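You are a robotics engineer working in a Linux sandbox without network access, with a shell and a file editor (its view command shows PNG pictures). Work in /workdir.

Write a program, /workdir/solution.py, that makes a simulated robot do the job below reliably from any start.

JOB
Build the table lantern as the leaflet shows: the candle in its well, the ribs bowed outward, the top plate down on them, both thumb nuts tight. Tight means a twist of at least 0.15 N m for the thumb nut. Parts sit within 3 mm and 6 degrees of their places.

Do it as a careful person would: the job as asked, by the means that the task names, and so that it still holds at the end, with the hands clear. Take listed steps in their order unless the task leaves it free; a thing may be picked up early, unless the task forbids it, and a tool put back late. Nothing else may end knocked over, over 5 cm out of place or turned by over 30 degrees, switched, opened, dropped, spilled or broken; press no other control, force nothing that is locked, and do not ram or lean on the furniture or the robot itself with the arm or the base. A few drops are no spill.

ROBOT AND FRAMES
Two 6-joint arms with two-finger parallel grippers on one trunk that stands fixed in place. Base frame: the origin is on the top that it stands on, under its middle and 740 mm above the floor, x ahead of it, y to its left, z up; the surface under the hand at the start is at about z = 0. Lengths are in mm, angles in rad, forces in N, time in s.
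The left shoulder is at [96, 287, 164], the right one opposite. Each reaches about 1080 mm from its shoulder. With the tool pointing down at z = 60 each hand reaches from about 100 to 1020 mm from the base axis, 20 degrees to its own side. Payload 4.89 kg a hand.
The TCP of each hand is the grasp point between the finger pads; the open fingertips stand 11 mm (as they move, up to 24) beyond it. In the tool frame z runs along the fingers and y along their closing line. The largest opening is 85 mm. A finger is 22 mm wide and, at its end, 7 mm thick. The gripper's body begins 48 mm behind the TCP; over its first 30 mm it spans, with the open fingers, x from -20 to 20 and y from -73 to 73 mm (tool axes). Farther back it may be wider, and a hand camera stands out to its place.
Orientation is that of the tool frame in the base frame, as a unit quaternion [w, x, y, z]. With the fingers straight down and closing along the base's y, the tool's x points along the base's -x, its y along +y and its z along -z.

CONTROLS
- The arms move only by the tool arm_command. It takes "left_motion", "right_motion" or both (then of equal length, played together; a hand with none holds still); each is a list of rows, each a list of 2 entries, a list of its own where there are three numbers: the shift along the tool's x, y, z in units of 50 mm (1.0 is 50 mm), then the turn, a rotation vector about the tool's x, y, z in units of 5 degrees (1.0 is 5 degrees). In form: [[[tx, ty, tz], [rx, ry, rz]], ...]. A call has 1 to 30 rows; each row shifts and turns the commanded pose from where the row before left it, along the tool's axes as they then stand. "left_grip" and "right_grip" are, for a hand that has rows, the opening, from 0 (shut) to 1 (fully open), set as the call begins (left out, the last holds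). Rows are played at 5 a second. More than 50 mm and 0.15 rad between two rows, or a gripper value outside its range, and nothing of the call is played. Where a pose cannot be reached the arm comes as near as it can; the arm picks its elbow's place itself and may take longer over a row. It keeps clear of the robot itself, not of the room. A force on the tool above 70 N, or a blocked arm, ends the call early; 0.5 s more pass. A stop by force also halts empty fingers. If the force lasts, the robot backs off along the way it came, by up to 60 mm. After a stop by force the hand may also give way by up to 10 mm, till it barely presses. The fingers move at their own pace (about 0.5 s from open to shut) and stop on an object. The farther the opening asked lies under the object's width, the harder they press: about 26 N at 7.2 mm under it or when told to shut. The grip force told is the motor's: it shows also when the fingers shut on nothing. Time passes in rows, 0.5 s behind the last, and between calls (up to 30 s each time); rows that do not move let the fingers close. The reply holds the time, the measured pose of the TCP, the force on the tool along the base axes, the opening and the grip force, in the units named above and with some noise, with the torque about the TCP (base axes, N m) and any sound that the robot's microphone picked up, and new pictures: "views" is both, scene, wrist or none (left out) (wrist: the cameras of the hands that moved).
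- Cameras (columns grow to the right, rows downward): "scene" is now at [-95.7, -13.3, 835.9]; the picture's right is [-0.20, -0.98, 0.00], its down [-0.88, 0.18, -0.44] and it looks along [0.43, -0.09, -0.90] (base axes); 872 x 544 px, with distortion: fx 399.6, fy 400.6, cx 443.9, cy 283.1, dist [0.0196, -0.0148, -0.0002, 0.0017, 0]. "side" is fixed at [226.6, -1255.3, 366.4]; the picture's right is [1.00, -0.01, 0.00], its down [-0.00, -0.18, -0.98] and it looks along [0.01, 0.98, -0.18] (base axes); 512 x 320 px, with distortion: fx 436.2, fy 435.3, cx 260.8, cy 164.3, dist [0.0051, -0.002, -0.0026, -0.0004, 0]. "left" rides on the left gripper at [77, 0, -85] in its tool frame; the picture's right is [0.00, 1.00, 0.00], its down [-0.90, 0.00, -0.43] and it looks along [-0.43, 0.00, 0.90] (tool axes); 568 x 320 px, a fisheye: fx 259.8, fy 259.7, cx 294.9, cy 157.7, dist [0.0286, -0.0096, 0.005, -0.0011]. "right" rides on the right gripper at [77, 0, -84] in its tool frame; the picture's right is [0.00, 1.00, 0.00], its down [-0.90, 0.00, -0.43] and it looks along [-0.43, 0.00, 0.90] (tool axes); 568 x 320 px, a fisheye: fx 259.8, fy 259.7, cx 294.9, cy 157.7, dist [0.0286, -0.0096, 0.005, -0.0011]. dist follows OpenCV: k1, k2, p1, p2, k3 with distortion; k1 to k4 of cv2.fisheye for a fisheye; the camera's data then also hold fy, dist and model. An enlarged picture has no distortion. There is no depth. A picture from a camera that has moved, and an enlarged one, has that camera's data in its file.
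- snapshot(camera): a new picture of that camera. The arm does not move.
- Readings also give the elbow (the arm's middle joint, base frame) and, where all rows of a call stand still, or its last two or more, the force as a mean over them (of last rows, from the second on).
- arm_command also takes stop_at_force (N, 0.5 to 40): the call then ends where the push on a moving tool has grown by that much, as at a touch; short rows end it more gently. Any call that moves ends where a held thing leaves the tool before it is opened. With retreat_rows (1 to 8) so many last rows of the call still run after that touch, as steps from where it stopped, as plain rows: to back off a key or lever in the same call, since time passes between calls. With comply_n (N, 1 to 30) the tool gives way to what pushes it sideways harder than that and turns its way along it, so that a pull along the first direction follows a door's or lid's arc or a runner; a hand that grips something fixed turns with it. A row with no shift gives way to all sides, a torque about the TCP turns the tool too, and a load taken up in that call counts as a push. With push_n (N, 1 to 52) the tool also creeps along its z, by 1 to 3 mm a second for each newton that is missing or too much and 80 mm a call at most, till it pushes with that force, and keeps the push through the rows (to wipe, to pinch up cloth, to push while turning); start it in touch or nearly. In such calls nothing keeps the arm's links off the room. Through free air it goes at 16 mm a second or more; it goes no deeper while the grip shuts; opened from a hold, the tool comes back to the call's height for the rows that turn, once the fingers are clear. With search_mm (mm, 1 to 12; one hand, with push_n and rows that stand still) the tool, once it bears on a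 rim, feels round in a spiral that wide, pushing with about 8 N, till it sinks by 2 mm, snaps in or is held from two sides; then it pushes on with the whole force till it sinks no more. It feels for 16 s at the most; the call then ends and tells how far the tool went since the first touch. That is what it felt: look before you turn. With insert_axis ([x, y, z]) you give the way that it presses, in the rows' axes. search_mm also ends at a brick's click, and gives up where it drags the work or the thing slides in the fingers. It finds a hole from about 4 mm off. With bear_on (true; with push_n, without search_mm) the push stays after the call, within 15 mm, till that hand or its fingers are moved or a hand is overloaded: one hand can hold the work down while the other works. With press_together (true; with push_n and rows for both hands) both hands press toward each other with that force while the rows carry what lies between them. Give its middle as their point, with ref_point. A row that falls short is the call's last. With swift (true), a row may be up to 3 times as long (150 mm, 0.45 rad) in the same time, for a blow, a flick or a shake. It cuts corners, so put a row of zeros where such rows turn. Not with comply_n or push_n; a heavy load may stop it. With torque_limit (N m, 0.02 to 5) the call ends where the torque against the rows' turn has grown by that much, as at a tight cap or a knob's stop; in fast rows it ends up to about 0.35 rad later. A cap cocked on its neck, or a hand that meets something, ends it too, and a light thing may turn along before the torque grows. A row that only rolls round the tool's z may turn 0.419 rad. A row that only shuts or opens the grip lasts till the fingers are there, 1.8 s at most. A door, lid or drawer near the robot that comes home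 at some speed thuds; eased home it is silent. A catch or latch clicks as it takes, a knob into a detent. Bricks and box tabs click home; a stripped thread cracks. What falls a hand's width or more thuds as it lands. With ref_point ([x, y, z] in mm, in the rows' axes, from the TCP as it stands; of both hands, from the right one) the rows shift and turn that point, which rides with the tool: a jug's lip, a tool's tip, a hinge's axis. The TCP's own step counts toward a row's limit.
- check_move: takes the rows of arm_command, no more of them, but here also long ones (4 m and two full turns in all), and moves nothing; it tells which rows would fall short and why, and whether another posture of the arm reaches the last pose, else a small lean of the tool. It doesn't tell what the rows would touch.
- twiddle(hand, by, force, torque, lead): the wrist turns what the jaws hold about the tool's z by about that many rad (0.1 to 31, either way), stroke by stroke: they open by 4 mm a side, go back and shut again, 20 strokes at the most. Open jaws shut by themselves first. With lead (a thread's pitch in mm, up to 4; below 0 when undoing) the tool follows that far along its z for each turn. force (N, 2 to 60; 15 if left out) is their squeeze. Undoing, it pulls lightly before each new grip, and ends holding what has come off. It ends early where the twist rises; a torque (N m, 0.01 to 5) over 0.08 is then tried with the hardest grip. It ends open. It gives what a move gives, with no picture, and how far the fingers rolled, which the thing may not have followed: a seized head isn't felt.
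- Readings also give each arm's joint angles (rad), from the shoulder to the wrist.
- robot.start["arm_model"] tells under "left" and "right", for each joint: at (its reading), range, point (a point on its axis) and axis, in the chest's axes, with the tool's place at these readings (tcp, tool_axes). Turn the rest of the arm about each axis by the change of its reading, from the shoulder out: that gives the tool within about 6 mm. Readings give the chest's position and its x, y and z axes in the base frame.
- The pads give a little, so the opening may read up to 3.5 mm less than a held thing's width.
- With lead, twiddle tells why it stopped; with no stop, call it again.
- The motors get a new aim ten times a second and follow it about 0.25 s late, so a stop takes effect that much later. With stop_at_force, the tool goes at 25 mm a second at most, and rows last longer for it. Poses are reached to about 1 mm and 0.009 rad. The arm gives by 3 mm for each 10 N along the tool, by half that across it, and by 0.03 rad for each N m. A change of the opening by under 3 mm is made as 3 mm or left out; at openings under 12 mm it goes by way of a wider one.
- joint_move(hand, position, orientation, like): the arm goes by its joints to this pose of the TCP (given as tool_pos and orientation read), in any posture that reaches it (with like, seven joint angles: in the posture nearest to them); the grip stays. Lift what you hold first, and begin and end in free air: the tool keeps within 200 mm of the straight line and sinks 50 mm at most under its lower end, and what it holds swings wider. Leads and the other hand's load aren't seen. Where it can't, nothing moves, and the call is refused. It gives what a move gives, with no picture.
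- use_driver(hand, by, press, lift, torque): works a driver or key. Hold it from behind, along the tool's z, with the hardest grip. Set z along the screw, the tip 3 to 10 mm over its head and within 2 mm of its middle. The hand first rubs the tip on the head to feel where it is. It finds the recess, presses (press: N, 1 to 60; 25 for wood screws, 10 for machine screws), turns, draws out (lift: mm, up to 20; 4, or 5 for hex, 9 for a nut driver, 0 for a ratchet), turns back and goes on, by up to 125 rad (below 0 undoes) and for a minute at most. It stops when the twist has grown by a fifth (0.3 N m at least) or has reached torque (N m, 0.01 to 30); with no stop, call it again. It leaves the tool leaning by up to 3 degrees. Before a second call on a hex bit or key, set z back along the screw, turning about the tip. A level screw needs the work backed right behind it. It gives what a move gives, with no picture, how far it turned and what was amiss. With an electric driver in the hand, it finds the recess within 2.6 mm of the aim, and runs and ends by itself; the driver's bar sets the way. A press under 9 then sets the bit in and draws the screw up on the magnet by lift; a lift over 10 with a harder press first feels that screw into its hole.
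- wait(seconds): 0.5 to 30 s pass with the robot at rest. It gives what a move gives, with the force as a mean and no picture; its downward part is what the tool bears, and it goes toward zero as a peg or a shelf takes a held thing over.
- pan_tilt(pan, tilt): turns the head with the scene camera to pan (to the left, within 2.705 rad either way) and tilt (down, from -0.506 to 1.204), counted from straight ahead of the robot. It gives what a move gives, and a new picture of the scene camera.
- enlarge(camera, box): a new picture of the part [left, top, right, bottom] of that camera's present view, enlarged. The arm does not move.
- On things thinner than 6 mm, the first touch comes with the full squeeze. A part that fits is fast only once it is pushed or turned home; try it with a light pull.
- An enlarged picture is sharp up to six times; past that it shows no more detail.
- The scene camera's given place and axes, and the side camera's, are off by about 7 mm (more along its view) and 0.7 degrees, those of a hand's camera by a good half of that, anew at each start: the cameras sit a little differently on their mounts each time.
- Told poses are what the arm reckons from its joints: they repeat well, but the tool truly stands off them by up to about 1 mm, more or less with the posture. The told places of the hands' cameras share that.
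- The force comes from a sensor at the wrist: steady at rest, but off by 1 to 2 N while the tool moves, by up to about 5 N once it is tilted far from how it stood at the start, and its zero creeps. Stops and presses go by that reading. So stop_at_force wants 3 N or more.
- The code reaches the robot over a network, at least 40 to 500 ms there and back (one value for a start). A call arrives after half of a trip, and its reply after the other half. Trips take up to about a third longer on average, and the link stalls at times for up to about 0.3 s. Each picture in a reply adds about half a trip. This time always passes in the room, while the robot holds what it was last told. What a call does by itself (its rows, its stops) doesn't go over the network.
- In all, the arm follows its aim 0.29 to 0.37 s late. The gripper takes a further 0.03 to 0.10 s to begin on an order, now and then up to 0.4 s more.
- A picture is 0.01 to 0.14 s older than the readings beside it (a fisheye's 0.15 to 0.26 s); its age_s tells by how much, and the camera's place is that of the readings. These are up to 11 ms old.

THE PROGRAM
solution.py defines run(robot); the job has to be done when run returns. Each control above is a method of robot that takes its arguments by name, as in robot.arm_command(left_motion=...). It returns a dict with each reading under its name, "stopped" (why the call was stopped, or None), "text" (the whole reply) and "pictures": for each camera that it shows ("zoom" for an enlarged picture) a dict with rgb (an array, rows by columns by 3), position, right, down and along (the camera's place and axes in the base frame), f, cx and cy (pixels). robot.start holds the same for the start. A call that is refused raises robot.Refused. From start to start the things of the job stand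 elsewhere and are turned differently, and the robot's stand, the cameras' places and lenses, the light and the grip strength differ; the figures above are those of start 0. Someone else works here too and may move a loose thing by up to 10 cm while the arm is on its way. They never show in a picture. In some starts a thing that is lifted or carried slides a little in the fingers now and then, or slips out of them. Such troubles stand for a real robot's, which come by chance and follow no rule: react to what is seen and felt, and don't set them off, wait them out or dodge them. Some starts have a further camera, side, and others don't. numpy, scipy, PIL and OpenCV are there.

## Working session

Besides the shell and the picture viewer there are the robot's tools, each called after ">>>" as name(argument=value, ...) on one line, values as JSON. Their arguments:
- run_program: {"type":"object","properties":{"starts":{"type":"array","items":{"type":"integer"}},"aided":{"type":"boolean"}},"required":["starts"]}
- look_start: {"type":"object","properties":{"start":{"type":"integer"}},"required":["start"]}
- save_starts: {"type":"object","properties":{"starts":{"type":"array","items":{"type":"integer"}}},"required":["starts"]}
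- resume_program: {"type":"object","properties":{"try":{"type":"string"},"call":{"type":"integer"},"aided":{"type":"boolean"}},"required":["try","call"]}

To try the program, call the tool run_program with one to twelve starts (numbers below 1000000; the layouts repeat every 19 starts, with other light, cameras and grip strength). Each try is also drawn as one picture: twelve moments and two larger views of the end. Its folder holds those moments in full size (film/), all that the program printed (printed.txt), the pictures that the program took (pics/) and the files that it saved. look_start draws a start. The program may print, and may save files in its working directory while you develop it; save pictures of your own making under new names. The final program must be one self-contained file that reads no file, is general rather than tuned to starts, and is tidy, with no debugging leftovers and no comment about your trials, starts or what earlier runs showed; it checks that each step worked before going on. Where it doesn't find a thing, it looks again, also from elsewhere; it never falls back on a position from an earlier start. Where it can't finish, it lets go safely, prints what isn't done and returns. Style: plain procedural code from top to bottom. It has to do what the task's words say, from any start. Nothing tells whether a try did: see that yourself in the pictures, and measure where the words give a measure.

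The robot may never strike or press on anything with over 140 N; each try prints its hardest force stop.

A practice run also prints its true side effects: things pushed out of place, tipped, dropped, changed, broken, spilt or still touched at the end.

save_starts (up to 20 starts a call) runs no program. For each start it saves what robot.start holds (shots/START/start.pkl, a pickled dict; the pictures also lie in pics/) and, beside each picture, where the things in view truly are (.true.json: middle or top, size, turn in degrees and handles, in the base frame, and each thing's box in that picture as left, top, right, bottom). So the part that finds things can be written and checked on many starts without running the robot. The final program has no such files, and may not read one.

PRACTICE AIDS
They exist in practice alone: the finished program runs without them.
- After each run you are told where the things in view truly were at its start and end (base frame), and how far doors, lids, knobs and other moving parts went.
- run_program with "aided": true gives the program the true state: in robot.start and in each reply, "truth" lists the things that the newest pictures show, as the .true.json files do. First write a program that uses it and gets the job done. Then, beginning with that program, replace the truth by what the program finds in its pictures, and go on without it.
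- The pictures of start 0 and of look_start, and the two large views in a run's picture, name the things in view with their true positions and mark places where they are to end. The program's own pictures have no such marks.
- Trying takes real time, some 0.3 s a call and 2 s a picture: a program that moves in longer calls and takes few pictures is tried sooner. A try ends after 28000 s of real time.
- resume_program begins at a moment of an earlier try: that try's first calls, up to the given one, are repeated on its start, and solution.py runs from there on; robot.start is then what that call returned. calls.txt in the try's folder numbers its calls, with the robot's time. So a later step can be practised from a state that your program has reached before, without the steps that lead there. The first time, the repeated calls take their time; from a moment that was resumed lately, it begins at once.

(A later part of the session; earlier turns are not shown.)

```bash
cd /workdir; cat src/p5_do.py
```

```text
# ---------------------------------------------------------------- choosing a grasp

ENTRY = {'rib': TENON, 'top': ROD_TOP - BASE_TOP - RIB_HEIGHT, 'candle': BASE_TOP - WELL_FLOOR,
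         'nut': ROD_TOP - PLATE_TOP}                             # how far it goes in, or down the rods
PROUD = {'rib': 2.5, 'top': 2.5, 'candle': 2.5, 'nut': 9}        # how far above its seat it may stay when put
LOOK_FROM = {'rib': 75, 'top': 130, 'candle': 110, 'nut': 60}    # how far behind its grasp the hand looks at it
NUT_GRASP = shift(z=29) @ turn(z=np.pi / 12) @ DOWN


def opening(kind, grasp):
    return grip_width(kind, grasp) + {'rib': 11, 'top': 24, 'candle': 16, 'nut': 14}[kind]


def usual_grasps(kind):
    """Ways to take a standing part from above: the tool's pose in the part's frame."""
    if kind == 'rib':
        return [shift(out, 0, RIB_HEIGHT - depth) @ DOWN for out, depth in ((20, 15), (20, 10), (14, 2), (8, -7))]
    if kind == 'top':
        return [shift(z=36) @ turn(z=yaw) @ DOWN for yaw in (-np.pi / 2, np.pi / 2)]
    return [turn(z=yaw) @ (shift(z=40) @ DOWN if kind == 'candle' else above(NUT_GRASP, -3)) for yaw in ALL_ROUND]


def pinches(kind):
    """Where fingers can shut on a part: a point between them, their closing line, and how far they reach below the point."""
    if kind == 'rib':
        heights = np.array([5, 15, 30, 45, 56, 75, 90, 105, 115])
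        middles = rib_line(0, heights)
        across = unit(np.cross([0, 1, 0], rib_line(0, heights + 1) - middles))
        return ([(middle, [0, 1, 0], reach) for middle in middles for reach in (5, 14)]
                + [(middle, line, reach) for middle, line in zip(middles, across) for reach in (2, 8)])
    if kind == 'top':
        return [([0, 0, 36], [1, 0, 0], 24)]
    if kind == 'candle':
        return [([0, 0, z], line, reach) for line in polygon(1, 12)[:6] for z, reach in ((32, 15), (25, 8))]
    return [([0, 0, 10.5], line, reach) for line in polygon(1, 24)[1:12:2] for reach in (3.3, 8.5)]


def other_grasps(kind, pose):
    """Ways to take a part however it lies, also with the hand aslant."""
    grasps = []
    for point, line, reach in pinches(kind):
        for y in np.outer([1, -1], pose[:3, :3] @ line):
            z = unit(y[2] * y - UP)
            steep = shift(*apply(pose, point))
            steep[:3, :3] = np.c_[np.cross(y, z), y, z]
            for tilt in (0, 0.4, -0.4, 0.8, -0.8) if abs(y[2]) < 0.75 else ():
                aside = -11 * tilt / 0.8   # the more aslant, the more it is the finger's corner that reaches down
                grasp = inverse(pose) @ steep @ shift(z=reach - (11 - abs(aside)) * abs(np.sin(tilt))) @ turn(y=tilt)
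                grasps.append(grasp @ shift(-aside, 0, -finger_tip(grip_width(kind, grasp))))
    return grasps


def covered(name, seat):
    """Whether another part lies in this one's way into the seat."""
    own = placed(things['base']['pose'] @ seat, BALLS[things[name]['kind']])
    others = [placed(thing['pose'], BALLS[thing['kind']]) for other, thing in things.items() if other != name and 'seat' not in thing]
    return any((cdist(own[:, :2], balls[:, :2]) - own[:, 3:] - balls[:, 3]).min() < 0 for balls in others if balls[:, 2].max() > BASE_TOP)


def room_to_put(hand, name, grasp, seats):
    """The hand's clearance at each seat (in the base's frame). Parts are put only with the hand about upright."""
    if grasp[2, 2] > -0.93:
        return np.full(len(seats), -1000)
    goals = things['base']['pose'] @ np.array(seats) @ grasp
    spare = rooms_at(hand, goals, opening(things[name]['kind'], grasp), (0, 30, 80), skip=[name])
    return np.where([covered(name, seat) for seat in seats], -1000, spare)


def righting_tilt(grasp):
    """The hand's tilt about its closing line at which a part in this grasp is upright."""
    return np.arctan2(grasp[2, 0], -grasp[2, 2])


def passable(kind, grasp):
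    """Whether the other hand can take the part over: a rib, if this grasp leaves its top free."""
    return kind == 'rib' and grasp[2, 3] + finger_tip(6) * grasp[2, 2] < 65


def best_to_put(hand, name, seats):
    """The usual grasp with which this hand can best put the part, and its clearance then."""
    options = [(grasp, room_to_put(hand, name, grasp, seats).max()) for grasp in usual_grasps(things[name]['kind'])]
    return max(options, key=lambda option: min(option[1], 6) - option[0][2, 3] / 4 + 100 * (option[1] > 1))


def grasp_merit(hand, name, grasp, seats, other_can_put):
    """How good it is to take the part like this. A grasp that needs changing before the part is put counts less."""
    kind, goal = things[name]['kind'], things[name]['pose'] @ grasp
    take_room = rooms_at(hand, goal, opening(kind, grasp), (0, 30, 60), (20, 45, LOOK_FROM[kind]), [name])[0]
    if take_room < 1:
        return -np.inf
    lowest = goal[2, 3] + finger_tip(0) * goal[2, 2] - 11 * abs(goal[2, 0])
    merit = min(take_room, 15) / 3 - (lowest - things[name]['pose'][2, 3]) / 2 - effort(hand, behind(goal, 75))[0] / 2
    put_room = room_to_put(hand, name, grasp, seats).max()
    if put_room > 1 and (kind != 'nut' or grasp[2, 2] < -0.99):
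        return merit + min(put_room, 6)
    if kind != 'rib':
        return merit - 20 - 6 * righting_tilt(grasp)**2
    if passable(kind, grasp):
        return merit - 50 + 30 * other_can_put + 10 * goal[2, 2]**2 - abs(grasp[2, 3] - 45) / 10
    return -np.inf if standing(things[name]['pose']) else merit - 80


def choose(kind, seats, whim):
    """The hand, the part and the grasp to take next, or None. The larger the whim, the more the choice is left to chance."""
    fallen = [name for name in loose(kind) if not standing(things[name]['pose'])]
    rounds = [(fallen, True), ([name for name in loose(kind) if name not in fallen], False), (loose(kind), True)]
    can_put = {hand: kind == 'rib' and best_to_put(hand, loose(kind)[0], vacant(kind))[1] > 1 for hand in HANDS}
    for names, aslant in rounds:
        options = [(grasp_merit(hand, name, grasp, seats, can_put[OTHER[hand]]) + whim * dice.normal(), hand, name, grasp) for name in names
                   for grasp in (other_grasps(kind, things[name]['pose']) if aslant else usual_grasps(kind)) for hand in HANDS]
        for merit, hand, name, grasp in sorted(options, key=lambda option: -option[0])[:8]:
            goal = things[name]['pose'] @ grasp
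            if merit > -np.inf and plan(hand, behind(goal, LOOK_FROM[kind]), [goal, above(goal, 60)], opening(kind, grasp)):
                return hand, name, grasp
    return None


# ---------------------------------------------------------------- taking and putting

def align(robot, hand, goal, tool=None, point=(0, 0, 0)):
    """Nudges the hand until a point of the tool's frame stands where it is to be at the goal pose."""
    for _ in range(5):
        pose = tool_pose(hand)
        if tool is not None:
            pose[:3, :3] = tool[:3, :3]
        error = apply(goal, point) - apply(pose, point)
        if (abs(error) < [0.55, 0.55, 0.9]).all():
            break
        slide(robot, hand, shift(*error * 0.8) @ arms[hand]['aim'], 10)


def grab(robot, hand, name, grasp):
    """Goes to a part, looks at it and shuts the fingers on it."""
    arm, kind = arms[hand], things[name]['kind']
    goal, width = things[name]['pose'] @ grasp, opening(kind, grasp)
    set_fingers(robot, hand, width)
    passed = arms[OTHER[hand]]['load'] == name
    go(robot, hand, behind(goal, LOOK_FROM[kind]), [goal] if passed else [goal, above(goal, 60)], alone=passed)
    examine(robot, hand, name)
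    goal = things[name]['pose'] @ grasp
    if rooms_at(hand, goal, width, backs=(20, 50), skip=[name])[0] < 0:
        raise Trouble(f'no room to take the {name}')
    slide(robot, hand, behind(goal, 50))
    align(robot, hand, behind(goal, 50))
    if slide(robot, hand, behind(arm['aim'], -50), 8, stop_at_force=10) and apart(tool_pose(hand), goal)[0] > 3:
        things[name]['lost'] = True
        raise Trouble(f'the fingers met something on the way to the {name}')
    set_fingers(robot, hand, 0)
    hold = inverse(tool_pose(hand)) @ things[name]['pose']
    arm.update(load=name, hold=shift(y=-(hold @ grasp)[1, 3]) @ hold, mishaps=0)


def take(robot, hand, name, grasp):
    grab(robot, hand, name, grasp)
    check_load(robot, hand)
    slide(robot, hand, above(arms[hand]['aim'], 15), 4)
    slide(robot, hand, above(arms[hand]['aim'], 45), 15)


def let_go(robot, hand):
    """Opens the fingers round the part, and draws them off it."""
    arm = arms[hand]
    kind = things[arm['load']]['kind']
    arm['load'] = None
    set_fingers(robot, hand, opening(kind, inverse(arm['hold'])))
    slide(robot, hand, behind(arm['aim'], 40), 10)
    slide(robot, hand, behind(arm['aim'], LOOK_FROM[kind] - 40))


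def line_up(robot, hand, seat):
    """Brings the part to just above where it enters its seat (in the base's frame)."""
    arm = arms[hand]
    name = arm['load']
    kind = things[name]['kind']

    def goal(height):
        pose = things['base']['pose'] @ seat @ inverse(arm['hold'])
        if rooms_at(hand, pose, grip_width(kind, inverse(arm['hold'])), skip=[name])[0] < -1:
            raise Trouble(f'no room to put the {name} as it sits in the fingers')
        return above(pose, ENTRY[kind] + height)

    for height in (8, 2):
        check_load(robot, hand)
        examine_lantern(robot, hand)
        slide(robot, hand, goal(height), 10)
    tool = check_load(robot, hand)
    align(robot, hand, goal(2), tool, arm['hold'][:3, 3])


def put(robot, hand, seat):
    """Lowers the part into its seat until it is felt and seen to be in."""
    arm = arms[hand]
    name = arm['load']
    kind = things[name]['kind']
    goal = above(things['base']['pose'] @ seat, ENTRY[kind]) @ inverse(arm['hold'])
    beside = [above(goal, 45) @ shift(y=aside) for aside in (9, -9)]   # from where the seat shows next to the part
    go(robot, hand, beside[np.minimum(rooms_at(hand, beside, arm['width'], load=load_balls(hand)), 8).argmax()], [goal])
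    for offset in ((0, 0), (0, 0), (1.8, 0), (-1.8, 0), (0, 1.5), (0, -1.5), (3.5, 0), (-3.5, 0)):
        line_up(robot, hand, seat @ shift(*offset))
        touched = slide(robot, hand, above(arm['aim'], -ENTRY[kind] - 10), 1.5, stop_at_force=6)
        check_load(robot, hand)
        height = things[name]['pose'][2, 3] - seat[2, 3]
        if touched and height < PROUD[kind]:
            return
        slide(robot, hand, above(arm['aim'], ENTRY[kind] + 20 - height), 5)
    raise Trouble(f'the {name} does not go home')


def take_note_of_seat(name):
    """Counts a part as installed if, as last seen, it sits in a vacant seat."""
    thing = things[name]
    kind = thing['kind']
    placing = inverse(things['base']['pose']) @ thing['pose']
    for seat in vacant(kind):
        off = inverse(seat) @ placing
        turned = abs(yaw_of(nearest_turn(off, kind, np.eye(4))))
        if np.hypot(*off[:2, 3]) < 2.5 and abs(off[2, 3]) < PROUD[kind] and off[2, 2] > np.cos(0.08) and (turned < 0.08 or kind == 'nut'):
            thing['seat'] = seat @ shift(z=off[2, 3]) @ turn(z=yaw_of(off)) if kind == 'nut' else seat
            thing['pose'] = things['base']['pose'] @ thing['seat']
            return


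def check_seat(robot, hand, name):
    """Makes sure that a part that was let go sits in its seat."""
    thing = things[name]
    thing['lost'] = True
    examine_lantern(robot, hand)
    thing['pose'], sure = measure(robot, hand, name, [2, 2, 3, 0.03, 0.03, 0.03], 2)
    if sure:
        thing['lost'] = False
        take_note_of_seat(name)
    if 'seat' not in thing:
        raise Trouble(f'the {name} does not sit right')


# ---------------------------------------------------------------- changing a grasp

def open_space(hand, points, skip=()):
    """How far each point is from anything else, from the walls and from the table's edges."""
    balls = obstacles(hand, None, skip)
    return np.c_[cdist(points, balls[:, :3]) - balls[:, 3], room['walls'] - points[:, :2], points[:, :2] - TABLE[::2]].min(1)


def set_down(robot, hand):
    """Sets the part down on a free spot of the table: upright if it can stand and the grasp allows it, or else lying.
    There has to be room for the hand to take it again from the side that serves best."""
    arm = arms[hand]
    name = arm['load']
    kind, grasp = things[name]['kind'], inverse(arm['hold'])
    load, upright, width = placed(arm['hold'], BALLS[kind]), righting_tilt(grasp), opening(kind, grasp)
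    middle = things['base']['pose'][:3, 3]
    spots = ground((120, 520, middle[1] - 330, middle[1] + 330), 25, 0).reshape(-1, 3)
    merits = np.minimum(open_space(hand, spots), SIZE[kind] + 100) - 0.1 * np.linalg.norm(spots - [330, middle[1], 0], axis=1)
    for tilt in [tilt for tilt in (upright, upright - np.sign(upright) * np.pi / 2, 0)[kind == 'rib':] if abs(tilt) < 1.25]:
        tool, again = turn(y=tilt) @ DOWN, turn(y=-tilt - np.clip(upright - tilt, -0.8, 0.8) * (kind != 'rib'))
        outer = placed(tool, np.vstack([load, with_radius(rectangle(22, arm['width'], finger_tip(0)), 0)]))
        tool = shift(*-outer[:, :2].mean(0), -(outer[:, 2] - outer[:, 3]).min()) @ tool
        for index in np.argsort(3 * dice.normal(size=len(spots)) - merits)[:80]:
            goals = np.array([shift(*spots[index]) @ turn(z=yaw) @ tool for yaw in ALL_ROUND])
            spare = rooms_at(hand, goals, width, (6, 60), (40, LOOK_FROM[kind]), [name], load)
            later = rooms_at(hand, above(goals @ again, 15), width, (0, 60), [LOOK_FROM[kind]], [name])
            goal = goals[(np.minimum(spare, 20) + later.clip(0, 10) - effort(hand, goals)).argmax()]
            routes = spare.max() > 8 and plan(hand, above(goal, 60), [above(goal, 6)])
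            if routes:
                drive(robot, routes)
                slide(robot, hand, above(goal, -40), 3, stop_at_force=5)
                things[name]['pose'] = at_rest(kind, things[name]['pose'], 10)
                return let_go(robot, hand)
    raise Trouble(f'nowhere to set the {name} down')


def hand_over(robot, giver):
    """Passes a rib to the other hand, which takes it by its top."""
    taker, name = OTHER[giver], arms[giver]['load']
    held = inverse(arms[giver]['hold'])
    grasp = best_to_put(taker, name, vacant('rib'))[0]
    between = unit(held[:3, 2] + grasp[:3, 2])
    tipped = turn(*unit(np.cross(UP, between)) * np.arccos(-between[2])) @ shift(-16, 0, -RIB_HEIGHT / 2)
    middle = things['base']['pose'][:3, 3]
    spots = np.vstack([ground((230, 480, middle[1] - 300, middle[1] + 301), 75, z).reshape(-1, 3) for z in (130, 220, 310)])
    poses = np.array([shift(*spot) @ turn(z=yaw) @ tipped for spot in spots for yaw in ALL_ROUND])
    poses = poses[rooms_at(taker, poses @ grasp, 17, (0, 40), [LOOK_FROM['rib']], [name]) > 12]
    poses = poses[rooms_at(giver, poses @ held, 33, backs=[LOOK_FROM['rib']], load=load_balls(giver)) > 12]
    merits = (np.minimum(np.linalg.norm(poses[:, :2, 3] - middle[:2], axis=1), 200) - poses[:, 2, 3]) / 60
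    merits += 0.3 * dice.normal(size=len(poses)) - effort(giver, poses @ held) / 2
    for pose in poses[np.argsort(-merits)]:
        joints = joints_for(taker, [behind(pose @ grasp, back) for back in (0, 40, LOOK_FROM['rib'])])
        spare = clearance(taker, joints, arm_balls(giver, joints_for(giver, pose @ held)[0]), 17)
        routes = (spare > [0, 12, 12]).all() and plan(giver, pose @ held)
        if routes:
            drive(robot, routes)
            check_load(robot, giver)
            grab(robot, taker, name, grasp)
            if not holds(taker):
                raise Trouble(f'the {taker} hand has missed the {name}')
            let_go(robot, giver)
            check_load(robot, taker)
            return
    raise Trouble(f'the hands cannot meet to pass the {name}')


def install(robot, whim, kind):
    """Takes a part of this kind and puts it into a vacant seat, or changes the grasp on it first."""
    seats = vacant(kind, SEATS[kind][:3] if kind == 'rib' else None) or vacant(kind)   # the ribs of one side come first
    if not any(arms[hand]['load'] for hand in HANDS):
        choice = choose(kind, seats, whim)
        low = [name for name in loose(kind) if kind == 'nut' or not standing(things[name]['pose'])]
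        if not choice and not low:
            raise Trouble(f'neither hand can get at the {kind}')
        if not choice:
            return draw_out(robot, whim, dice.choice(low))
        take(robot, *choice)
    hand = next(hand for hand in HANDS if arms[hand]['load'])
    arm = arms[hand]
    name, grasp = arm['load'], inverse(arm['hold'])
    if arm['mishaps'] > 1 or room_to_put(hand, name, grasp, seats).max() <= 0:
        seats = vacant(kind)
    spare = room_to_put(hand, name, grasp, seats)
    if arm['mishaps'] < 3 and spare.max() > 0:
        merits = np.minimum(spare, 6) - effort(hand, things['base']['pose'] @ np.array(seats) @ grasp) / 10
        put(robot, hand, seats[(merits + (spare > 0) * whim * dice.random(len(seats))).argmax()])
        let_go(robot, hand)
        check_seat(robot, hand, name)
    elif arm['mishaps'] < 3 and passable(kind, grasp) and best_to_put(OTHER[hand], name, seats)[1] > 1:
        hand_over(robot, hand)
    else:
        set_down(robot, hand)


# ---------------------------------------------------------------- the nuts

def note_nut(name, pose):
    """Takes the height and the turn of a nut on its rod from this pose."""
    thing = things[name]
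    placing = inverse(things['base']['pose']) @ pose
    thing['seat'] = shift(*thing['seat'][:2, 3], placing[2, 3]) @ turn(z=yaw_of(placing))
    thing['pose'] = things['base']['pose'] @ thing['seat']


def grip_nut(robot, hand, name, like, low=False):
    """Shuts the fingers on two flats of a nut that is on its rod, with the hand turned about like this.
    In a low grip the fingertips touch the top plate."""
    thing = things[name]
    pose, sure = measure(robot, hand, name, [2, 2, 3, 0.01, 0.01, 0.2], 2)
    if not sure:
        things['top']['lost'] = True
        things[name] = dict(kind='nut', pose=thing['pose'], lost=True)
        raise Trouble(f'cannot see the {name} on its rod')
    note_nut(name, pose)
    thing['pose'] = level(pose)
    carry_along(name)
    goal = nearest_turn(thing['pose'], 'nut', like @ inverse(NUT_GRASP)) @ NUT_GRASP
    slide(robot, hand, goal, 10)
    align(robot, hand, goal)
    if low:
        set_fingers(robot, hand, 30)
        slide(robot, hand, above(arms[hand]['aim'], -7.5), 2)
    set_fingers(robot, hand, 0)
    if abs(readings[hand + '_width'] - grip_width('nut', NUT_GRASP)) > 4:
        raise Trouble(f'the fingers have missed the {name}')


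def free_stroke(hand, name):
    """The longest run of poses through which this hand can roll while it holds the nut."""
    joints = joints_for(hand, things[name]['pose'] @ NUT_GRASP)[0]
    poses = posture(hand, [[*joints[:5], arms[hand]['side'] * roll] for roll in np.linspace(-2.6, 2.85, 21)])[0]
    free = rooms_at(hand, poses, 39, (0, 60), skip=[name]) > 1
    return poses[max((run[free[run]] for run in np.split(np.arange(len(free)), np.flatnonzero(~free))), key=len)]


def screw_down(robot, whim, name):
    """Screws a nut down its rod, stroke by stroke, until it meets the top plate."""
    thing = things[name]
    strokes = {hand: free_stroke(hand, name) for hand in HANDS}
    hand = max(HANDS, key=lambda hand: len(strokes[hand]) - effort(hand, thing['pose'] @ NUT_GRASP)[0] + 3 * whim * dice.normal())
    if len(strokes[hand]) < 6:
        raise Trouble(f'no room to turn the {name}')
    arm, (first, last) = arms[hand], wrist_roll(hand, strokes[hand][[0, -1]])
    set_fingers(robot, hand, 39)
    go(robot, hand, above(strokes[hand][0], 60), strokes[hand][::2])
    examine_lantern(robot, hand)
    for _ in range(int(75 / (last - first))):
        grip_nut(robot, hand, name, arm['aim'])
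        hold, near = inverse(tool_pose(hand)) @ thing['pose'], thing['pose'][2, 3] < PLATE_TOP + 1.7
        before = wrist_roll(hand, tool_pose(hand))[0]
        stopped = roll(robot, hand, last, 0.15 if near else 0.3, push_n=3 if near else 6, torque_limit=0.1)
        thing['turned'] = thing.get('turned', 0) + wrist_roll(hand, tool_pose(hand))[0] - before
        note_nut(name, tool_pose(hand) @ hold)
        set_fingers(robot, hand, 39)
        if stopped and near:
            thing['down'] = True
            slide(robot, hand, above(arm['aim'], 60), 15)
            return examine_lantern(robot, hand)
        slide(robot, hand, above(arm['aim'], 2))
        roll(robot, hand, first)
    raise Trouble(f'the {name} does not run down')


def working_poses(name, whim):
    """The best way to tighten a nut: the hand that turns it, the poses of its stroke, and the pose
    (in the base's frame) in which the other hand's shut fingers, aslant, stand just over a corner of the base."""
    tips = np.array([turn(z=corner) @ shift(60, 0, BASE_TOP + 18) @ turn(z=heading) @ turn(y=tilt) @ DOWN @ turn(z=spin)
                     for corner in np.radians([60, 120, 240, 300]) for heading in (0, 0.25, -0.25) for tilt in (0.55, 0.75, 0.95)
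                     for spin in ALL_ROUND[::3]])
    levers, rests = np.linalg.norm(tips[:, :2, 3] - things[name]['seat'][:2, 3], axis=1), behind(tips, finger_tip(0))
    poses, options = things['base']['pose'] @ rests, []
    for hand in HANDS:
        other, stroke = OTHER[hand], free_stroke(hand, name)
        alone = rooms_at(other, poses, 0, backs=(30, 60, 100))
        free = np.flatnonzero(alone > 3)
        joints = joints_for(other, [poses[free], behind(poses[free], 100)])
        spare = np.array([clearance(other, joints, arm_balls(hand, each), 0).reshape(2, -1).min(0) for each in joints_for(hand, stroke)])
        merits = alone[free].clip(0, 10) + levers[free] / 3 - effort(other, poses[free]) + 5 * whim * dice.normal(size=len(free))
        for first in range(len(stroke) - 8):
            gaps = spare[first:first + 9].min(0)
            options += [(merits[k] + min(gaps[k], 40) / 2, hand, stroke[first:first + 9], rests[free[k]]) for k in np.flatnonzero(gaps > 5)]
    if not options:
        raise Trouble(f'the hands cannot both get at the {name}')
    return max(options, key=lambda option: option[0])[1:]


def draw_in(robot, hand, name, like):
    """Gives the nut a further quarter turn, while the fingertips press the top plate down next to it so that it cannot catch."""
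    arm = arms[hand]
    grip_nut(robot, hand, name, like, low=True)
    start, nudges = arm['aim'].copy(), 3 * [[[0, 0, 0], [0, 0, 1]]]
    for rows in (10 * STILL, 6 * (nudges + 2 * STILL)):
        note(robot.arm_command(**{hand + '_motion': rows}, push_n=50, bear_on=True))
    arm['aim'] = tool_pose(hand)
    slide(robot, hand, above(arm['aim'], 1))
    set_fingers(robot, hand, 39)
    slide(robot, hand, above(start, 60), 15)
    examine_lantern(robot, hand)


def twist_tight(robot, hand, name, like):
    """Twists the nut until it withstands well over the torque that counts as tight."""
    for twist in (0.24, 0.24, 0.24, 0.2, 0.2, 0.17):
        grip_nut(robot, hand, name, like)
        reply = note(robot.twiddle(hand=hand, by=1.5, lead=PITCH, torque=twist, force=60))
        arms[hand].update(aim=tool_pose(hand), width=readings[hand + '_width'])
        set_fingers(robot, hand, 39)
        slide(robot, hand, above(arms[hand]['aim'], 60), 15)
        if 'rose to the torque asked for' in reply['text'].lower() + (reply['stopped'] or ''):
            return
    raise Trouble(f'the {name} does not get tight')


def tighten(robot, whim, name):
    """One hand bears on the base, so that the lantern cannot turn, while the other tightens the nut."""
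    thing = things[name]
    for hand in HANDS:
        set_fingers(robot, hand, 39)
    hand, stroke, rest = working_poses(name, whim)
    other = OTHER[hand]
    set_fingers(robot, other, 0)
    go(robot, hand, above(stroke[0], 60), stroke[::2])
    go(robot, other, behind(things['base']['pose'] @ rest, 100), [things['base']['pose'] @ rest], alone=True)
    examine_lantern(robot, hand)
    rest = things['base']['pose'] @ rest
    slide(robot, other, rest, 15)
    try:
        if not slide(robot, other, above(rest, -19), 2, stop_at_force=5):
            raise Trouble('the fingers do not find the base')
        slide(robot, other, above(arms[other]['aim'], -9), 1)
        if 'drawn in' not in thing:
            draw_in(robot, hand, name, stroke[1])
            thing['drawn in'] = True
        twist_tight(robot, hand, name, stroke[1])
        thing['tight'] = True
    finally:
        slide(robot, other, above(arms[other]['aim'], 16), 4)
        slide(robot, other, behind(arms[other]['aim'], 100), 20)


# ---------------------------------------------------------------- the job

def free_hands(robot):
    """Notes what has been dropped, opens the empty hands and lifts both."""
    for hand in HANDS:
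        arm = arms[hand]
        if arm['load'] and not holds(hand):
            things[arm['load']]['lost'] = True
            arm['load'] = None
        if not arm['load'] and readings[hand + '_gripper_force'] > 5 and readings[hand + '_width'] > 2:
            set_fingers(robot, hand, min(readings[hand + '_width'] + 14, 85))
    for hand in sorted(HANDS, key=lambda hand: arms[hand]['load'] is not None):
        arm = arms[hand]
        if not arm['load'] and arm['aim'][2, 2] > -0.95 and rooms_at(hand, behind(arm['aim'], 50), arm['width'])[0] > 0:
            slide(robot, hand, behind(arm['aim'], 50), 15)
        rise(robot, hand, min(arm['aim'][2, 3] + 180, 280))
        if not arm['load'] and clearance(hand, joints_now(hand), obstacles(hand, joints_now(OTHER[hand])), 85)[0] > 10:
            set_fingers(robot, hand, 85)


def recover(robot):
    """After a mishap: frees the hands, and finds whatever has been dropped or moved."""
    free_hands(robot)
    for hand in HANDS:
        arms[hand]['mishaps'] += 1
    held = [arms[hand]['load'] for hand in HANDS]
    for name in [name for name in things if things[name].get('lost') and name not in held]:
        find_again(robot, name)
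        if 'seat' not in things[name]:
            take_note_of_seat(name)


def clear_away(robot, whim):
    """Sets down whatever is still held, and takes the hands clear."""
    for thing in things.values():
        thing['lost'] = False
    free_hands(robot)
    for hand in HANDS:
        if arms[hand]['load']:
            set_down(robot, hand)
            return False
    return True


def persist(robot, step, *arguments):
    """Repeats a step until it says that it is done, and puts things right after each mishap. Returns whether it is done."""
    mishaps, upset = 0, False
    for _ in range(16):
        try:
            if upset:
                recover(robot)
            upset = False
            if step(robot, max(mishaps - 1, 0), *arguments):
                return True
        except (Trouble, robot.Refused) as trouble:
            print(trouble)
            mishaps, upset = mishaps + 1, True
    return False


def to_do():
    """The steps that are left, in the leaflet's order: words for each, its function and what it deals with."""
    seated = [thing['kind'] for thing in things.values() if 'seat' in thing]
    steps = [(f'putting a {kind} in its place', install, kind)
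             for kind in ('candle', 'rib', 'top', 'nut') for _ in range(PARTS[kind] - seated.count(kind))]
    nuts = sorted(('nut 1', 'nut 2'), key=lambda name: things.get(name, {}).get('turned', 0))   # the one that lags is first
    for words, step, mark in (('screwing down', screw_down, 'down'), ('tightening', tighten, 'tight')):
        steps += [(f'{words} {name}', step, name) for name in nuts if mark not in things.get(name, {})]
    return steps


def make_headway(robot, whim, left):
    """Does the next step, unless fewer than so many are left. Returns whether that is so by then."""
    if len(to_do()) >= left:
        _, step, subject = to_do()[0]
        step(robot, whim, subject)
    return len(to_do()) < left


def run(robot):
    get_ready(robot)
    going = persist(robot, survey)
    while going and to_do():
        going = persist(robot, make_headway, len(to_do()))
    persist(robot, clear_away)
    print('Not done: ' + ', '.join(step[0] for step in to_do()) if to_do() else 'The lantern is built.')
```

```bash
cd /workdir; cat src/p1_arm.py
```

```text
"""Builds the table lantern: candle, six ribs, top plate, two thumb nuts.

Lengths are in mm and angles in rad. A pose is a 4 x 4 matrix in the base frame.
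"""
import cv2
import numpy as np
from scipy import ndimage
from scipy.spatial import cKDTree
from scipy.spatial.distance import cdist
from scipy.spatial.transform import Rotation

HANDS = ('left', 'right')
OTHER = {'left': 'right', 'right': 'left'}
UP = np.array([0, 0, 1.0])
DOWN = np.diag([-1.0, 1.0, -1.0, 1.0])
STILL = [[[0, 0, 0], [0, 0, 0]]]
NO_BALLS = np.zeros((0, 4))

readings = {}   # the robot's newest readings
arms = {}       # per hand: the arm's shape, commanded pose, opening, camera and load
things = {}     # per part: its kind and its pose, as last seen
room = {}       # the walls and whatever else stays put
dice = np.random.default_rng(0)


class Trouble(Exception):
    """A step did not go as it should."""


# ---------------------------------------------------------------- poses

def shift(x=0.0, y=0.0, z=0.0):
    pose = np.eye(4)
    pose[:3, 3] = x, y, z
    return pose


def turn(x=0.0, y=0.0, z=0.0):
    pose = np.eye(4)
    pose[:3, :3] = Rotation.from_rotvec([x, y, z]).as_matrix()
    return pose


def above(pose, height):
    return shift(z=height) @ pose


def behind(pose, distance):
    return pose @ shift(z=-distance)


def inverse(pose):
    return np.linalg.inv(pose)


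def apply(pose, points):
    return np.asarray(points) @ pose[:3, :3].T + pose[:3, 3]


def unit(vectors):
    return vectors / (np.linalg.norm(vectors, axis=-1, keepdims=True) + 1e-12)


def rotvec(pose):
    return Rotation.from_matrix(pose[..., :3, :3]).as_rotvec()


def yaw_of(pose):
    return np.arctan2(pose[1, 0], pose[0, 0])


def apart(a, b):
    """Distance and angle between two poses."""
    return np.linalg.norm(a[:3, 3] - b[:3, 3]), np.linalg.norm(rotvec(inverse(a) @ b))


def straight(a, b, step):
    """Poses from a (left out) to b along a line, at most step apart."""
    distance, angle = apart(a, b)
    count = max(1, int(np.ceil(max(distance / step, angle / min(0.14, step / 150)))))
    spin, way = rotvec(inverse(a) @ b), b[:3, 3] - a[:3, 3]
    return [shift(*way * k / count) @ a @ turn(*spin * k / count) for k in range(1, count + 1)]


# ---------------------------------------------------------------- the arms' shape

def arm_shape(start, hand):
    """Link lengths and joint ranges, from the robot's own model."""
    model = start['arm_model'][hand]
    points, axes = np.array(model['point']), np.array(model['axis'])
    in_plane = points - np.outer((points - points[0]) @ axes[1], axes[1])
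    return dict(foot=points[0] + start['chest position'], side=np.sign(axes[0][2]),
                upper=np.linalg.norm(in_plane[3] - in_plane[1]),
                fore=np.linalg.norm(in_plane[4] - in_plane[3]),
                offset=(points[5] - points[0]) @ axes[1],
                wrist=abs((points[6] - points[5]) @ axes[5]),
                tool=abs((model['tcp'] - points[5]) @ axes[6]),
                range=np.delete(np.array(model['range']), 2, 0))


def joints_for(hand, poses):
    """The six joint angles for each pose; the elbow is straight where it is out of reach."""
    arm = arms[hand]
    poses = np.reshape(poses, (-1, 4, 4))
    x, z = poses[:, :3, 0], poses[:, :3, 2]
    wrist = poses[:, :3, 3] - arm['tool'] * z - arm['foot']
    sine = arm['offset'] / np.hypot(*wrist[:, :2].T)
    heading = np.arctan2(wrist[:, 1], wrist[:, 0]) - np.arcsin(sine.clip(-1, 1))
    ahead = np.c_[np.cos(heading), np.sin(heading), 0 * heading]
    across = np.cross(UP, ahead)
    link = unit(np.cross(z, across))
    reach = wrist - arm['wrist'] * link
    out, up = (reach * ahead).sum(1), reach[:, 2]
    cosine = (out**2 + up**2 - arm['upper']**2 - arm['fore']**2) / (2 * arm['upper'] * arm['fore'])
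    elbow = np.arccos(cosine.clip(-1, 1)) * (abs(sine) < 0.95)
    lean = np.arctan2(out, up) - np.arctan2(arm['fore'] * np.sin(elbow), arm['upper'] + arm['fore'] * np.cos(elbow))
    pitch = lean + elbow + np.arctan2(link[:, 2], (link * ahead).sum(1))
    swing = np.arccos((arm['side'] * (z * across).sum(1)).clip(-1, 1))
    roll = np.arctan2(-(x * np.cross(z, link)).sum(1), -(x * link).sum(1))
    return np.c_[arm['side'] * heading, lean, elbow, pitch, swing, arm['side'] * roll]


def joints_now(hand):
    return joints_for(hand, arms[hand]['aim'])[0]


def posture(hand, joints):
    """The tool's poses and the arm's links (end, end, radius) at these joint angles."""
    arm = arms[hand]
    heading, lean, elbow, pitch, swing, roll = np.reshape(joints, (-1, 6)).T[..., None]
    side = arm['side']
    ahead = np.hstack([np.cos(heading), side * np.sin(heading), 0 * heading])
    inward = side * np.cross(UP, ahead)
    foot = arm['foot'] + 0 * ahead
    bend = foot + arm['upper'] * (np.sin(lean) * ahead + np.cos(lean) * UP)
    end = bend + arm['fore'] * (np.sin(lean + elbow) * ahead + np.cos(lean + elbow) * UP)
    link = np.cos(lean + elbow - pitch) * ahead - np.sin(lean + elbow - pitch) * UP
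    z = np.cos(swing) * inward + side * np.sin(swing) * np.cross(inward, link)
    x = -np.cos(roll) * link - side * np.sin(roll) * np.cross(z, link)
    knuckle = end + abs(arm['offset']) * inward
    wrist = knuckle + arm['wrist'] * link
    poses = np.tile(np.eye(4), (len(z), 1, 1))
    poses[:, :3] = np.stack([x, np.cross(z, x), z, wrist + arm['tool'] * z], axis=2)
    links = [(foot - 130 * UP, foot + 15 * UP, 76), (foot, foot + 160 * inward, 68),
             (foot + 138 * inward, bend + 138 * inward, 60), (bend + 160 * inward, bend, 66),
             (bend + 7 * inward, end + 7 * inward, 52), (end - 20 * inward, knuckle, 48),
             (knuckle - 30 * link, wrist, 48), (wrist - 30 * z, wrist + (arm['tool'] - 165) * z, 44)]
    return poses, links


def finger_tip(width):
    """How far the fingertips stand beyond the TCP at this opening."""
    return np.sqrt(57.5**2 - (width / 2 - 5.7)**2) - 33.0


def hand_boxes(width):
    """The fingers (8), knuckles (6), body and camera (4) as boxes (low corner, high corner) in the tool frame."""
    face, tip = width / 2, finger_tip(width)
    knee = tip - 44.5
    finger = np.array([[[-11, face, knee + 5], [11, face + 7, tip]],
                       [[-7.5, face, knee], [7.5, face + 13.5, tip - 6]],
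                       [[-14.5, face, knee - 13], [14.5, face + 20, knee + 4]],
                       [[-14, face, knee - 13], [14, face + 32, knee - 1]],
                       [[-14, 0, knee - 28], [14, face / 2 + 52, knee - 13]],
                       [[-14, 0, -95], [14, face / 4 + 64, knee - 28]],
                       [[-19.5, 0, -90], [19.5, max(face + 14, 20), knee - 8]]])
    mirrored = np.sort(finger * [1, -1, 1], axis=1)
    body = [[[-58, -18, -170], [38, 18, -77]], [[-29, -29, -170], [29, 29, -85]], [[-18, -41, -170], [18, 41, -85]],
            [[30, -20, -115], [100, 20, -76]]]
    return np.vstack([finger[:4], mirrored[:4], finger[4:], mirrored[4:], body])


# ---------------------------------------------------------------- keeping clear

def beads(a, b, radius, step):
    """Balls (x, y, z, radius) strung from a to b."""
    count = int(np.linalg.norm(np.subtract(b, a)) / step) + 2
    return np.c_[np.linspace(a, b, count), np.full(count, radius)]


def placed(pose, balls):
    return np.c_[apply(pose, balls[:, :3]), balls[:, 3]]


def foot_balls(hand):
    return beads(arms[hand]['foot'] - 130 * UP, arms[hand]['foot'] + 15 * UP, 98, 30)


def arm_balls(hand, joints):
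    """An arm with its hand, as balls."""
    poses, links = posture(hand, joints)
    face = arms[hand]['width'] / 2
    balls = [foot_balls(hand)] + [beads(a[0], b[0], radius + 15, 30) for a, b, radius in links[1:]]
    palm = [beads([0, -45, -65], [0, 45, -65], 42, 30), beads([0, 0, -110], [0, 0, -140], 58, 30), beads([0, 0, -95], [78, 0, -95], 40, 30)]
    fingers = [beads([0, side * (face + 2), 10], [0, side * (face + 17), -30], 20, 12) for side in (-1, 1)]
    return np.vstack(balls + [placed(poses[0], np.vstack(palm + fingers))])


def obstacles(hand, other_at=None, skip=()):
    """All that this hand's arm has to keep clear of, as balls; of the other arm just the foot, unless its joints are given."""
    balls = [*room['fixed'].values(), foot_balls(OTHER[hand]) if other_at is None else arm_balls(OTHER[hand], other_at)]
    return np.vstack(balls + [placed(thing['pose'], BALLS[thing['kind']]) for name, thing in things.items()
                              if name not in skip and name != arms[hand]['load']])


def link_gap(a, b, points):
    """Distances from points (n or 1, m, 3) to the segments from a to b (n, 3)."""
    way, to = (b - a)[:, None], points - a[:, None]
    along = np.clip((to * way).sum(2) / (way * way).sum(2), 0, 1)
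    return np.linalg.norm(to - along[..., None] * way, axis=2)


def clearance(hand, joints, balls, width, load=None):
    """For each posture, the room that the hand, its load (balls in the tool frame) and the arm have to spare."""
    joints = np.reshape(joints, (-1, 6))
    arm, (_, lean, elbow, pitch, swing, _) = arms[hand], joints.T
    out = arm['upper'] * np.sin(lean) + arm['fore'] * np.sin(lean + elbow) + arm['wrist'] * np.cos(lean + elbow - pitch)
    # How far the joints are from their stops, and from the postures in which the arm could flip over.
    leeway = np.c_[joints - arm['range'][:, 0], arm['range'][:, 1] - joints,
                   (elbow - 0.15) / 3, 1.35 - abs(swing - np.pi / 2), (out - 40) / 400].min(1)
    valid = leeway > 0
    result = np.where(valid, 200 * leeway - 10, -1000)
    if not valid.any():
        return result
    poses, links = posture(hand, joints[valid])
    boxes = hand_boxes(width)
    corners = np.array([[box[i, 0], box[j, 1], box[k, 2], 0] for box in boxes for i, j, k in np.ndindex(2, 2, 2)])
    outer = corners if load is None else np.vstack([corners, load])
    points = outer[:, :3] @ poses[:, :3, :3].transpose(0, 2, 1) + poses[:, None, :3, 3]
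    gaps = [8 * (points[..., 2] - outer[:, 3] - room['floor']).min(1), (room['walls'] - points[..., :2]).min((1, 2)) - 15]
    for index, (a, b, radius) in enumerate(links):
        if index > 0:
            gaps.append((link_gap(a, b, balls[None, :, :3]) - balls[:, 3]).min(1) - radius - 5)
            gaps.append((room['walls'] - np.maximum(a, b)[:, :2]).min(1) - radius - 10)
            gaps.append(np.minimum(a, b)[:, 2] - radius - 10)
        if index < 5:
            gaps.append((link_gap(a, b, points) - outer[:, 3]).min(1) - radius - 15)
        if index < 3:
            gaps += [link_gap(a, b, np.stack([c, d], 1)).min(1) - radius - size - 10 for c, d, size in links[5:]]
    gaps = np.min(gaps, axis=0)
    for index, pose in enumerate(poses):
        near = placed(inverse(pose), balls)
        near = near[np.linalg.norm(near[:, :3], axis=1) - near[:, 3] < 190]
        if len(near):
            outside = np.maximum(boxes[:, None, 0] - near[:, :3], near[:, :3] - boxes[:, None, 1])
            distance = np.linalg.norm(np.maximum(outside, 0), axis=2) + np.minimum(outside.max(2), 0)
            gaps[index] = min(gaps[index], (distance - near[:, 3]).min())
            if load is not None:
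                distance = np.linalg.norm(load[:, None, :3] - near[:, :3], axis=2)
                gaps[index] = min(gaps[index], (distance - near[:, 3] - load[:, 3:]).min())
    result[valid] = np.minimum(result[valid], gaps)
    return result


def load_balls(hand):
    """What the hand carries, as balls in the tool frame, with room for it to slide in the fingers."""
    name = arms[hand]['load']
    if name is None:
        return None
    balls = placed(arms[hand]['hold'], BALLS[things[name]['kind']][::2])
    return np.vstack([balls, balls[1::2] + [0, 0, 25, 0]])


def sweep(hand, a, b, step):
    """Postures along the straight joint move from a (left out) to b, the tool going at most step (or a row's turn) between them."""
    poses = posture(hand, np.linspace(a, b, 60))[0]
    lengths = np.linalg.norm(np.diff(poses[:, :3, 3], axis=0), axis=1) / step
    angles = np.linalg.norm(rotvec(inverse(poses[:-1]) @ poses[1:]), axis=1) / 0.14
    gone = np.r_[0, np.cumsum(np.maximum(np.maximum(lengths, angles), abs(b - a).max() / 59 / 0.2) + 1e-9)]
    shares = np.interp(np.linspace(0, gone[-1], int(gone[-1]) + 2), gone, np.linspace(0, 1, 60))
    return a + shares[1:, None] * (b - a)


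def find_route(hand, goal, balls, width, margin=12.0):
    """Postures that lead from where the arm is to the goal pose without touching anything, or None."""
    arm, load = arms[hand], load_balls(hand)
    ends = joints_for(hand, [arm['aim'], goal])
    spare = clearance(hand, ends, balls, width, load)
    if spare[1] < 0:
        return None
    needed = max(min(margin, spare.min() - 1), -25)
    known = {}

    def free(a, b):
        key = (a.tobytes(), b.tobytes())
        if key not in known:
            postures = sweep(hand, a, b, 15)[::-1]
            known[key] = all(clearance(hand, postures[k::4], balls, width, load).min(initial=needed) >= needed for k in (0, 2, 1, 3))
        return known[key]

    def raised(pose, height):
        return shift(z=max(0, height - pose[2, 3])) @ pose

    routes = [[ends[0], *joints_for(hand, [raised(arm['aim'], height), raised(goal, height)]), ends[1]]
              for height in (0, 120, 200, 260, 330, 400, 480)]
    for route in routes:
        if all(free(a, b) for a, b in zip(route, route[1:])):
            return route
    exits = [[route[k] for route in routes if free(ends[k - 1], route[k])] for k in (1, 2)]
    for attempt in range(300 if all(exits) else 0):
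        first, last = (options[dice.integers(len(options))] for options in exits)
        via = first + dice.random() * (last - first) + dice.normal(size=6) * [0.5, 0.4, 0.5, 0, 0, 0.5]
        via[3] = via[1] + via[2] + (first + last)[1:4] @ [-0.5, -0.5, 0.5]
        if clearance(hand, via, balls, width, load)[0] >= needed and free(first, via) and free(via, last):
            return [ends[0], first, via, last, ends[1]]
    return find_route(hand, goal, balls, width, 3.0) if needed > 3 else None


def plan(hand, goal, later=(), width=None, alone=False):
    """Routes (hand, postures) that bring this hand to the goal and leave it room for later poses; or None.
    The other arm first makes way if it has to, unless this hand is to move alone."""
    other, width = OTHER[hand], width or arms[hand]['width']
    joints, now = joints_for(hand, [arms[hand]['aim'], goal, *later]), joints_now(other)
    needed = [np.vstack([arm_balls(hand, each) for each in postures]) for postures in (joints[1:], np.linspace(*joints[:2], 5)[:-1])]

    def gaps(park):
        balls = arm_balls(other, park)
        return np.array([(cdist(balls[:, :3], mine[:, :3]) - balls[:, 3:] - mine[:, 3]).min() for mine in needed])

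    parks, in_the_way = now[None], obstacles(other, joints[0])
    if not alone and gaps(now).min() < 40:
        parks = np.array([[heading, lean, elbow, lean + elbow, np.pi / 2, np.clip(now[5], -1.5, 1.5)]
                          for heading in np.arange(-2.0, 2.01, 0.2)
                          for lean, elbow in ((0.1, 1.3), (0.05, 0.8), (-0.25, 1.5), (-0.3, 0.9), (-0.6, 1.5), (0.4, 0.5))])
        parks = np.vstack([now, parks[clearance(other, parks, in_the_way, arms[other]['width'], load_balls(other)) > 10]])
    merits = np.array([np.minimum(gaps(park), 70) @ [1, 0.5] - 12 * abs(park - now)[:3].sum() for park in parks])
    for index in np.argsort(-merits)[:5]:
        park = parks[index]
        if clearance(hand, joints[1:], arm_balls(other, park), width).min() > (-5 if alone else 0):
            aside = find_route(other, posture(other, park)[0][0], in_the_way, arms[other]['width']) if index else []
            route = aside is not None and find_route(hand, goal, obstacles(hand, park), width)
            if route:
                return [(other, aside), (hand, route)]
    return None


def rooms_at(hand, poses, width, rises=(0,), backs=(), skip=(), load=None):
    """For each tool pose, the least clearance at these distances above and behind it, given that the other arm can make way."""
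    poses, balls = np.reshape(poses, (-1, 4, 4)), obstacles(hand, None, skip)
    spare = np.full(len(poses), 1000.0)
    for moved in [above(poses, rise) for rise in rises] + [behind(poses, back) for back in backs]:
        open_ = spare > -5
        spare[open_] = np.minimum(spare[open_], clearance(hand, joints_for(hand, moved[open_]), balls, width, load))
    return spare


def effort(hand, poses):
    """How far the arm's joints are from each pose."""
    return abs(joints_for(hand, poses) - joints_now(hand)) @ [2, 1, 1, 0, 1, 0.5]


# ---------------------------------------------------------------- moving

def note(reply):
    readings.update({key: value for key, value in reply.items() if key != 'pictures'})
    return reply


def tool_pose(hand):
    w, x, y, z = readings[hand + '_orientation']
    pose = shift(*readings[hand + '_tool_pos'])
    pose[:3, :3] = Rotation.from_quat([x, y, z, w]).as_matrix()
    return pose


def follow(hand):
    """Corrects the commanded pose from the readings where the arm has ended up off it, and keeps track of the load."""
    arm, aim, told = arms[hand], arms[hand]['aim'], tool_pose(hand)
    distance, angle = apart(aim, told)
    if distance > 1.5:
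        aim[:3, 3] = told[:3, 3]
    if angle > 0.012:
        aim[:3, :3] = told[:3, :3]
    if arm['load']:
        things[arm['load']]['pose'] = told @ arm['hold']


def play(robot, hand, poses, **options):
    """Leads the tool through the poses. Returns why it was stopped, or None."""
    arm = arms[hand]
    whole = np.array([arm['aim'], *poses])
    for first in range(0, len(poses), 30):
        chain = whole[first:first + 31]
        steps = inverse(chain[:-1]) @ chain[1:]
        rows = [[(step[:3, 3] / 50).tolist(), (np.degrees(rotvec(step)) / 5).tolist()] for step in steps]
        reply = note(robot.arm_command(**{hand + '_motion': rows}, **options))
        arm['aim'] = chain[-1].copy()
        follow(hand)
        if arm['load'] and 'left the tool' in (reply['stopped'] or ''):
            raise Trouble(f'the {arm["load"]} has slipped out of the fingers')
        if reply['stopped']:
            return reply['stopped']
    return None


def slide(robot, hand, goal, step=40, **options):
    """Moves the tool to the goal in a straight line. Returns why it was stopped, or None."""
    return play(robot, hand, [*straight(arms[hand]['aim'], goal, step), goal], **options)


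def wrist_roll(hand, poses):
    """Where the wrist's last joint stands at these poses, counted clockwise as seen from behind the tool."""
    return arms[hand]['side'] * joints_for(hand, poses)[:, 5]


def roll(robot, hand, to, step=0.4, **options):
    """Turns the tool about its own axis till the wrist's last joint stands there. Returns why it was stopped, or None."""
    angle = to - wrist_roll(hand, arms[hand]['aim'])[0]
    count = min(int(abs(angle) / step) + 1, 29)
    rows = [[[0, 0, 0], [0, 0, np.degrees(angle / count) / 5]]] * count
    reply = note(robot.arm_command(**{hand + '_motion': rows + STILL}, **options))
    arms[hand]['aim'] = arms[hand]['aim'] @ turn(z=angle)
    follow(hand)
    return reply['stopped']


def set_fingers(robot, hand, width):
    note(robot.arm_command(**{hand + '_motion': STILL * 2, hand + '_grip': width / 85}))
    arms[hand]['width'] = max(readings[hand + '_width'], 0.0)
    follow(hand)


def drive(robot, routes):
    """Takes the arms along their routes, one after the other."""
    for hand, route in routes:
        legs = [posture(hand, sweep(hand, a, b, 45))[0] for a, b in zip(route, route[1:]) if abs(a - b).max() > 1e-6]
        if legs:
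            stopped = play(robot, hand, [pose for leg in legs for pose in (*leg, leg[-1])])
            distance, angle = apart(tool_pose(hand), legs[-1][-1])
            if stopped or distance > 8 or angle > 0.03:
                raise Trouble(f'the {hand} arm did not get there: {stopped}')


def go(robot, hand, goal, later=(), alone=False):
    """Takes the tool to the goal pose by a free way."""
    routes = plan(hand, goal, later, alone=alone)
    if routes is None:
        raise Trouble(f'the {hand} arm has no free way')
    drive(robot, routes)


def rise(robot, hand, height):
    """Lifts the hand to this height, or as far as it has room. Where it is hemmed in, it steps aside."""
    arm, balls = arms[hand], obstacles(hand, joints_now(OTHER[hand]))
    for attempt in range(3):
        if arm['aim'][2, 3] > height - 10:
            return
        steps = [shift(*aside) @ arm['aim'] for aside in polygon(20, 12)]
        spare = clearance(hand, joints_for(hand, steps), balls, arm['width'], load_balls(hand))
        if attempt and spare.max() > 3:
            slide(robot, hand, steps[spare.argmax()], 10)
        poses = np.array([arm['aim'], *straight(arm['aim'], above(arm['aim'], height - arm['aim'][2, 3]), 25)])
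        spare = clearance(hand, joints_for(hand, poses), balls, arm['width'])
        count = np.cumprod(spare > min(spare[0], 2) - 2).sum()
        play(robot, hand, [*poses[1:count], poses[count - 1]])
```

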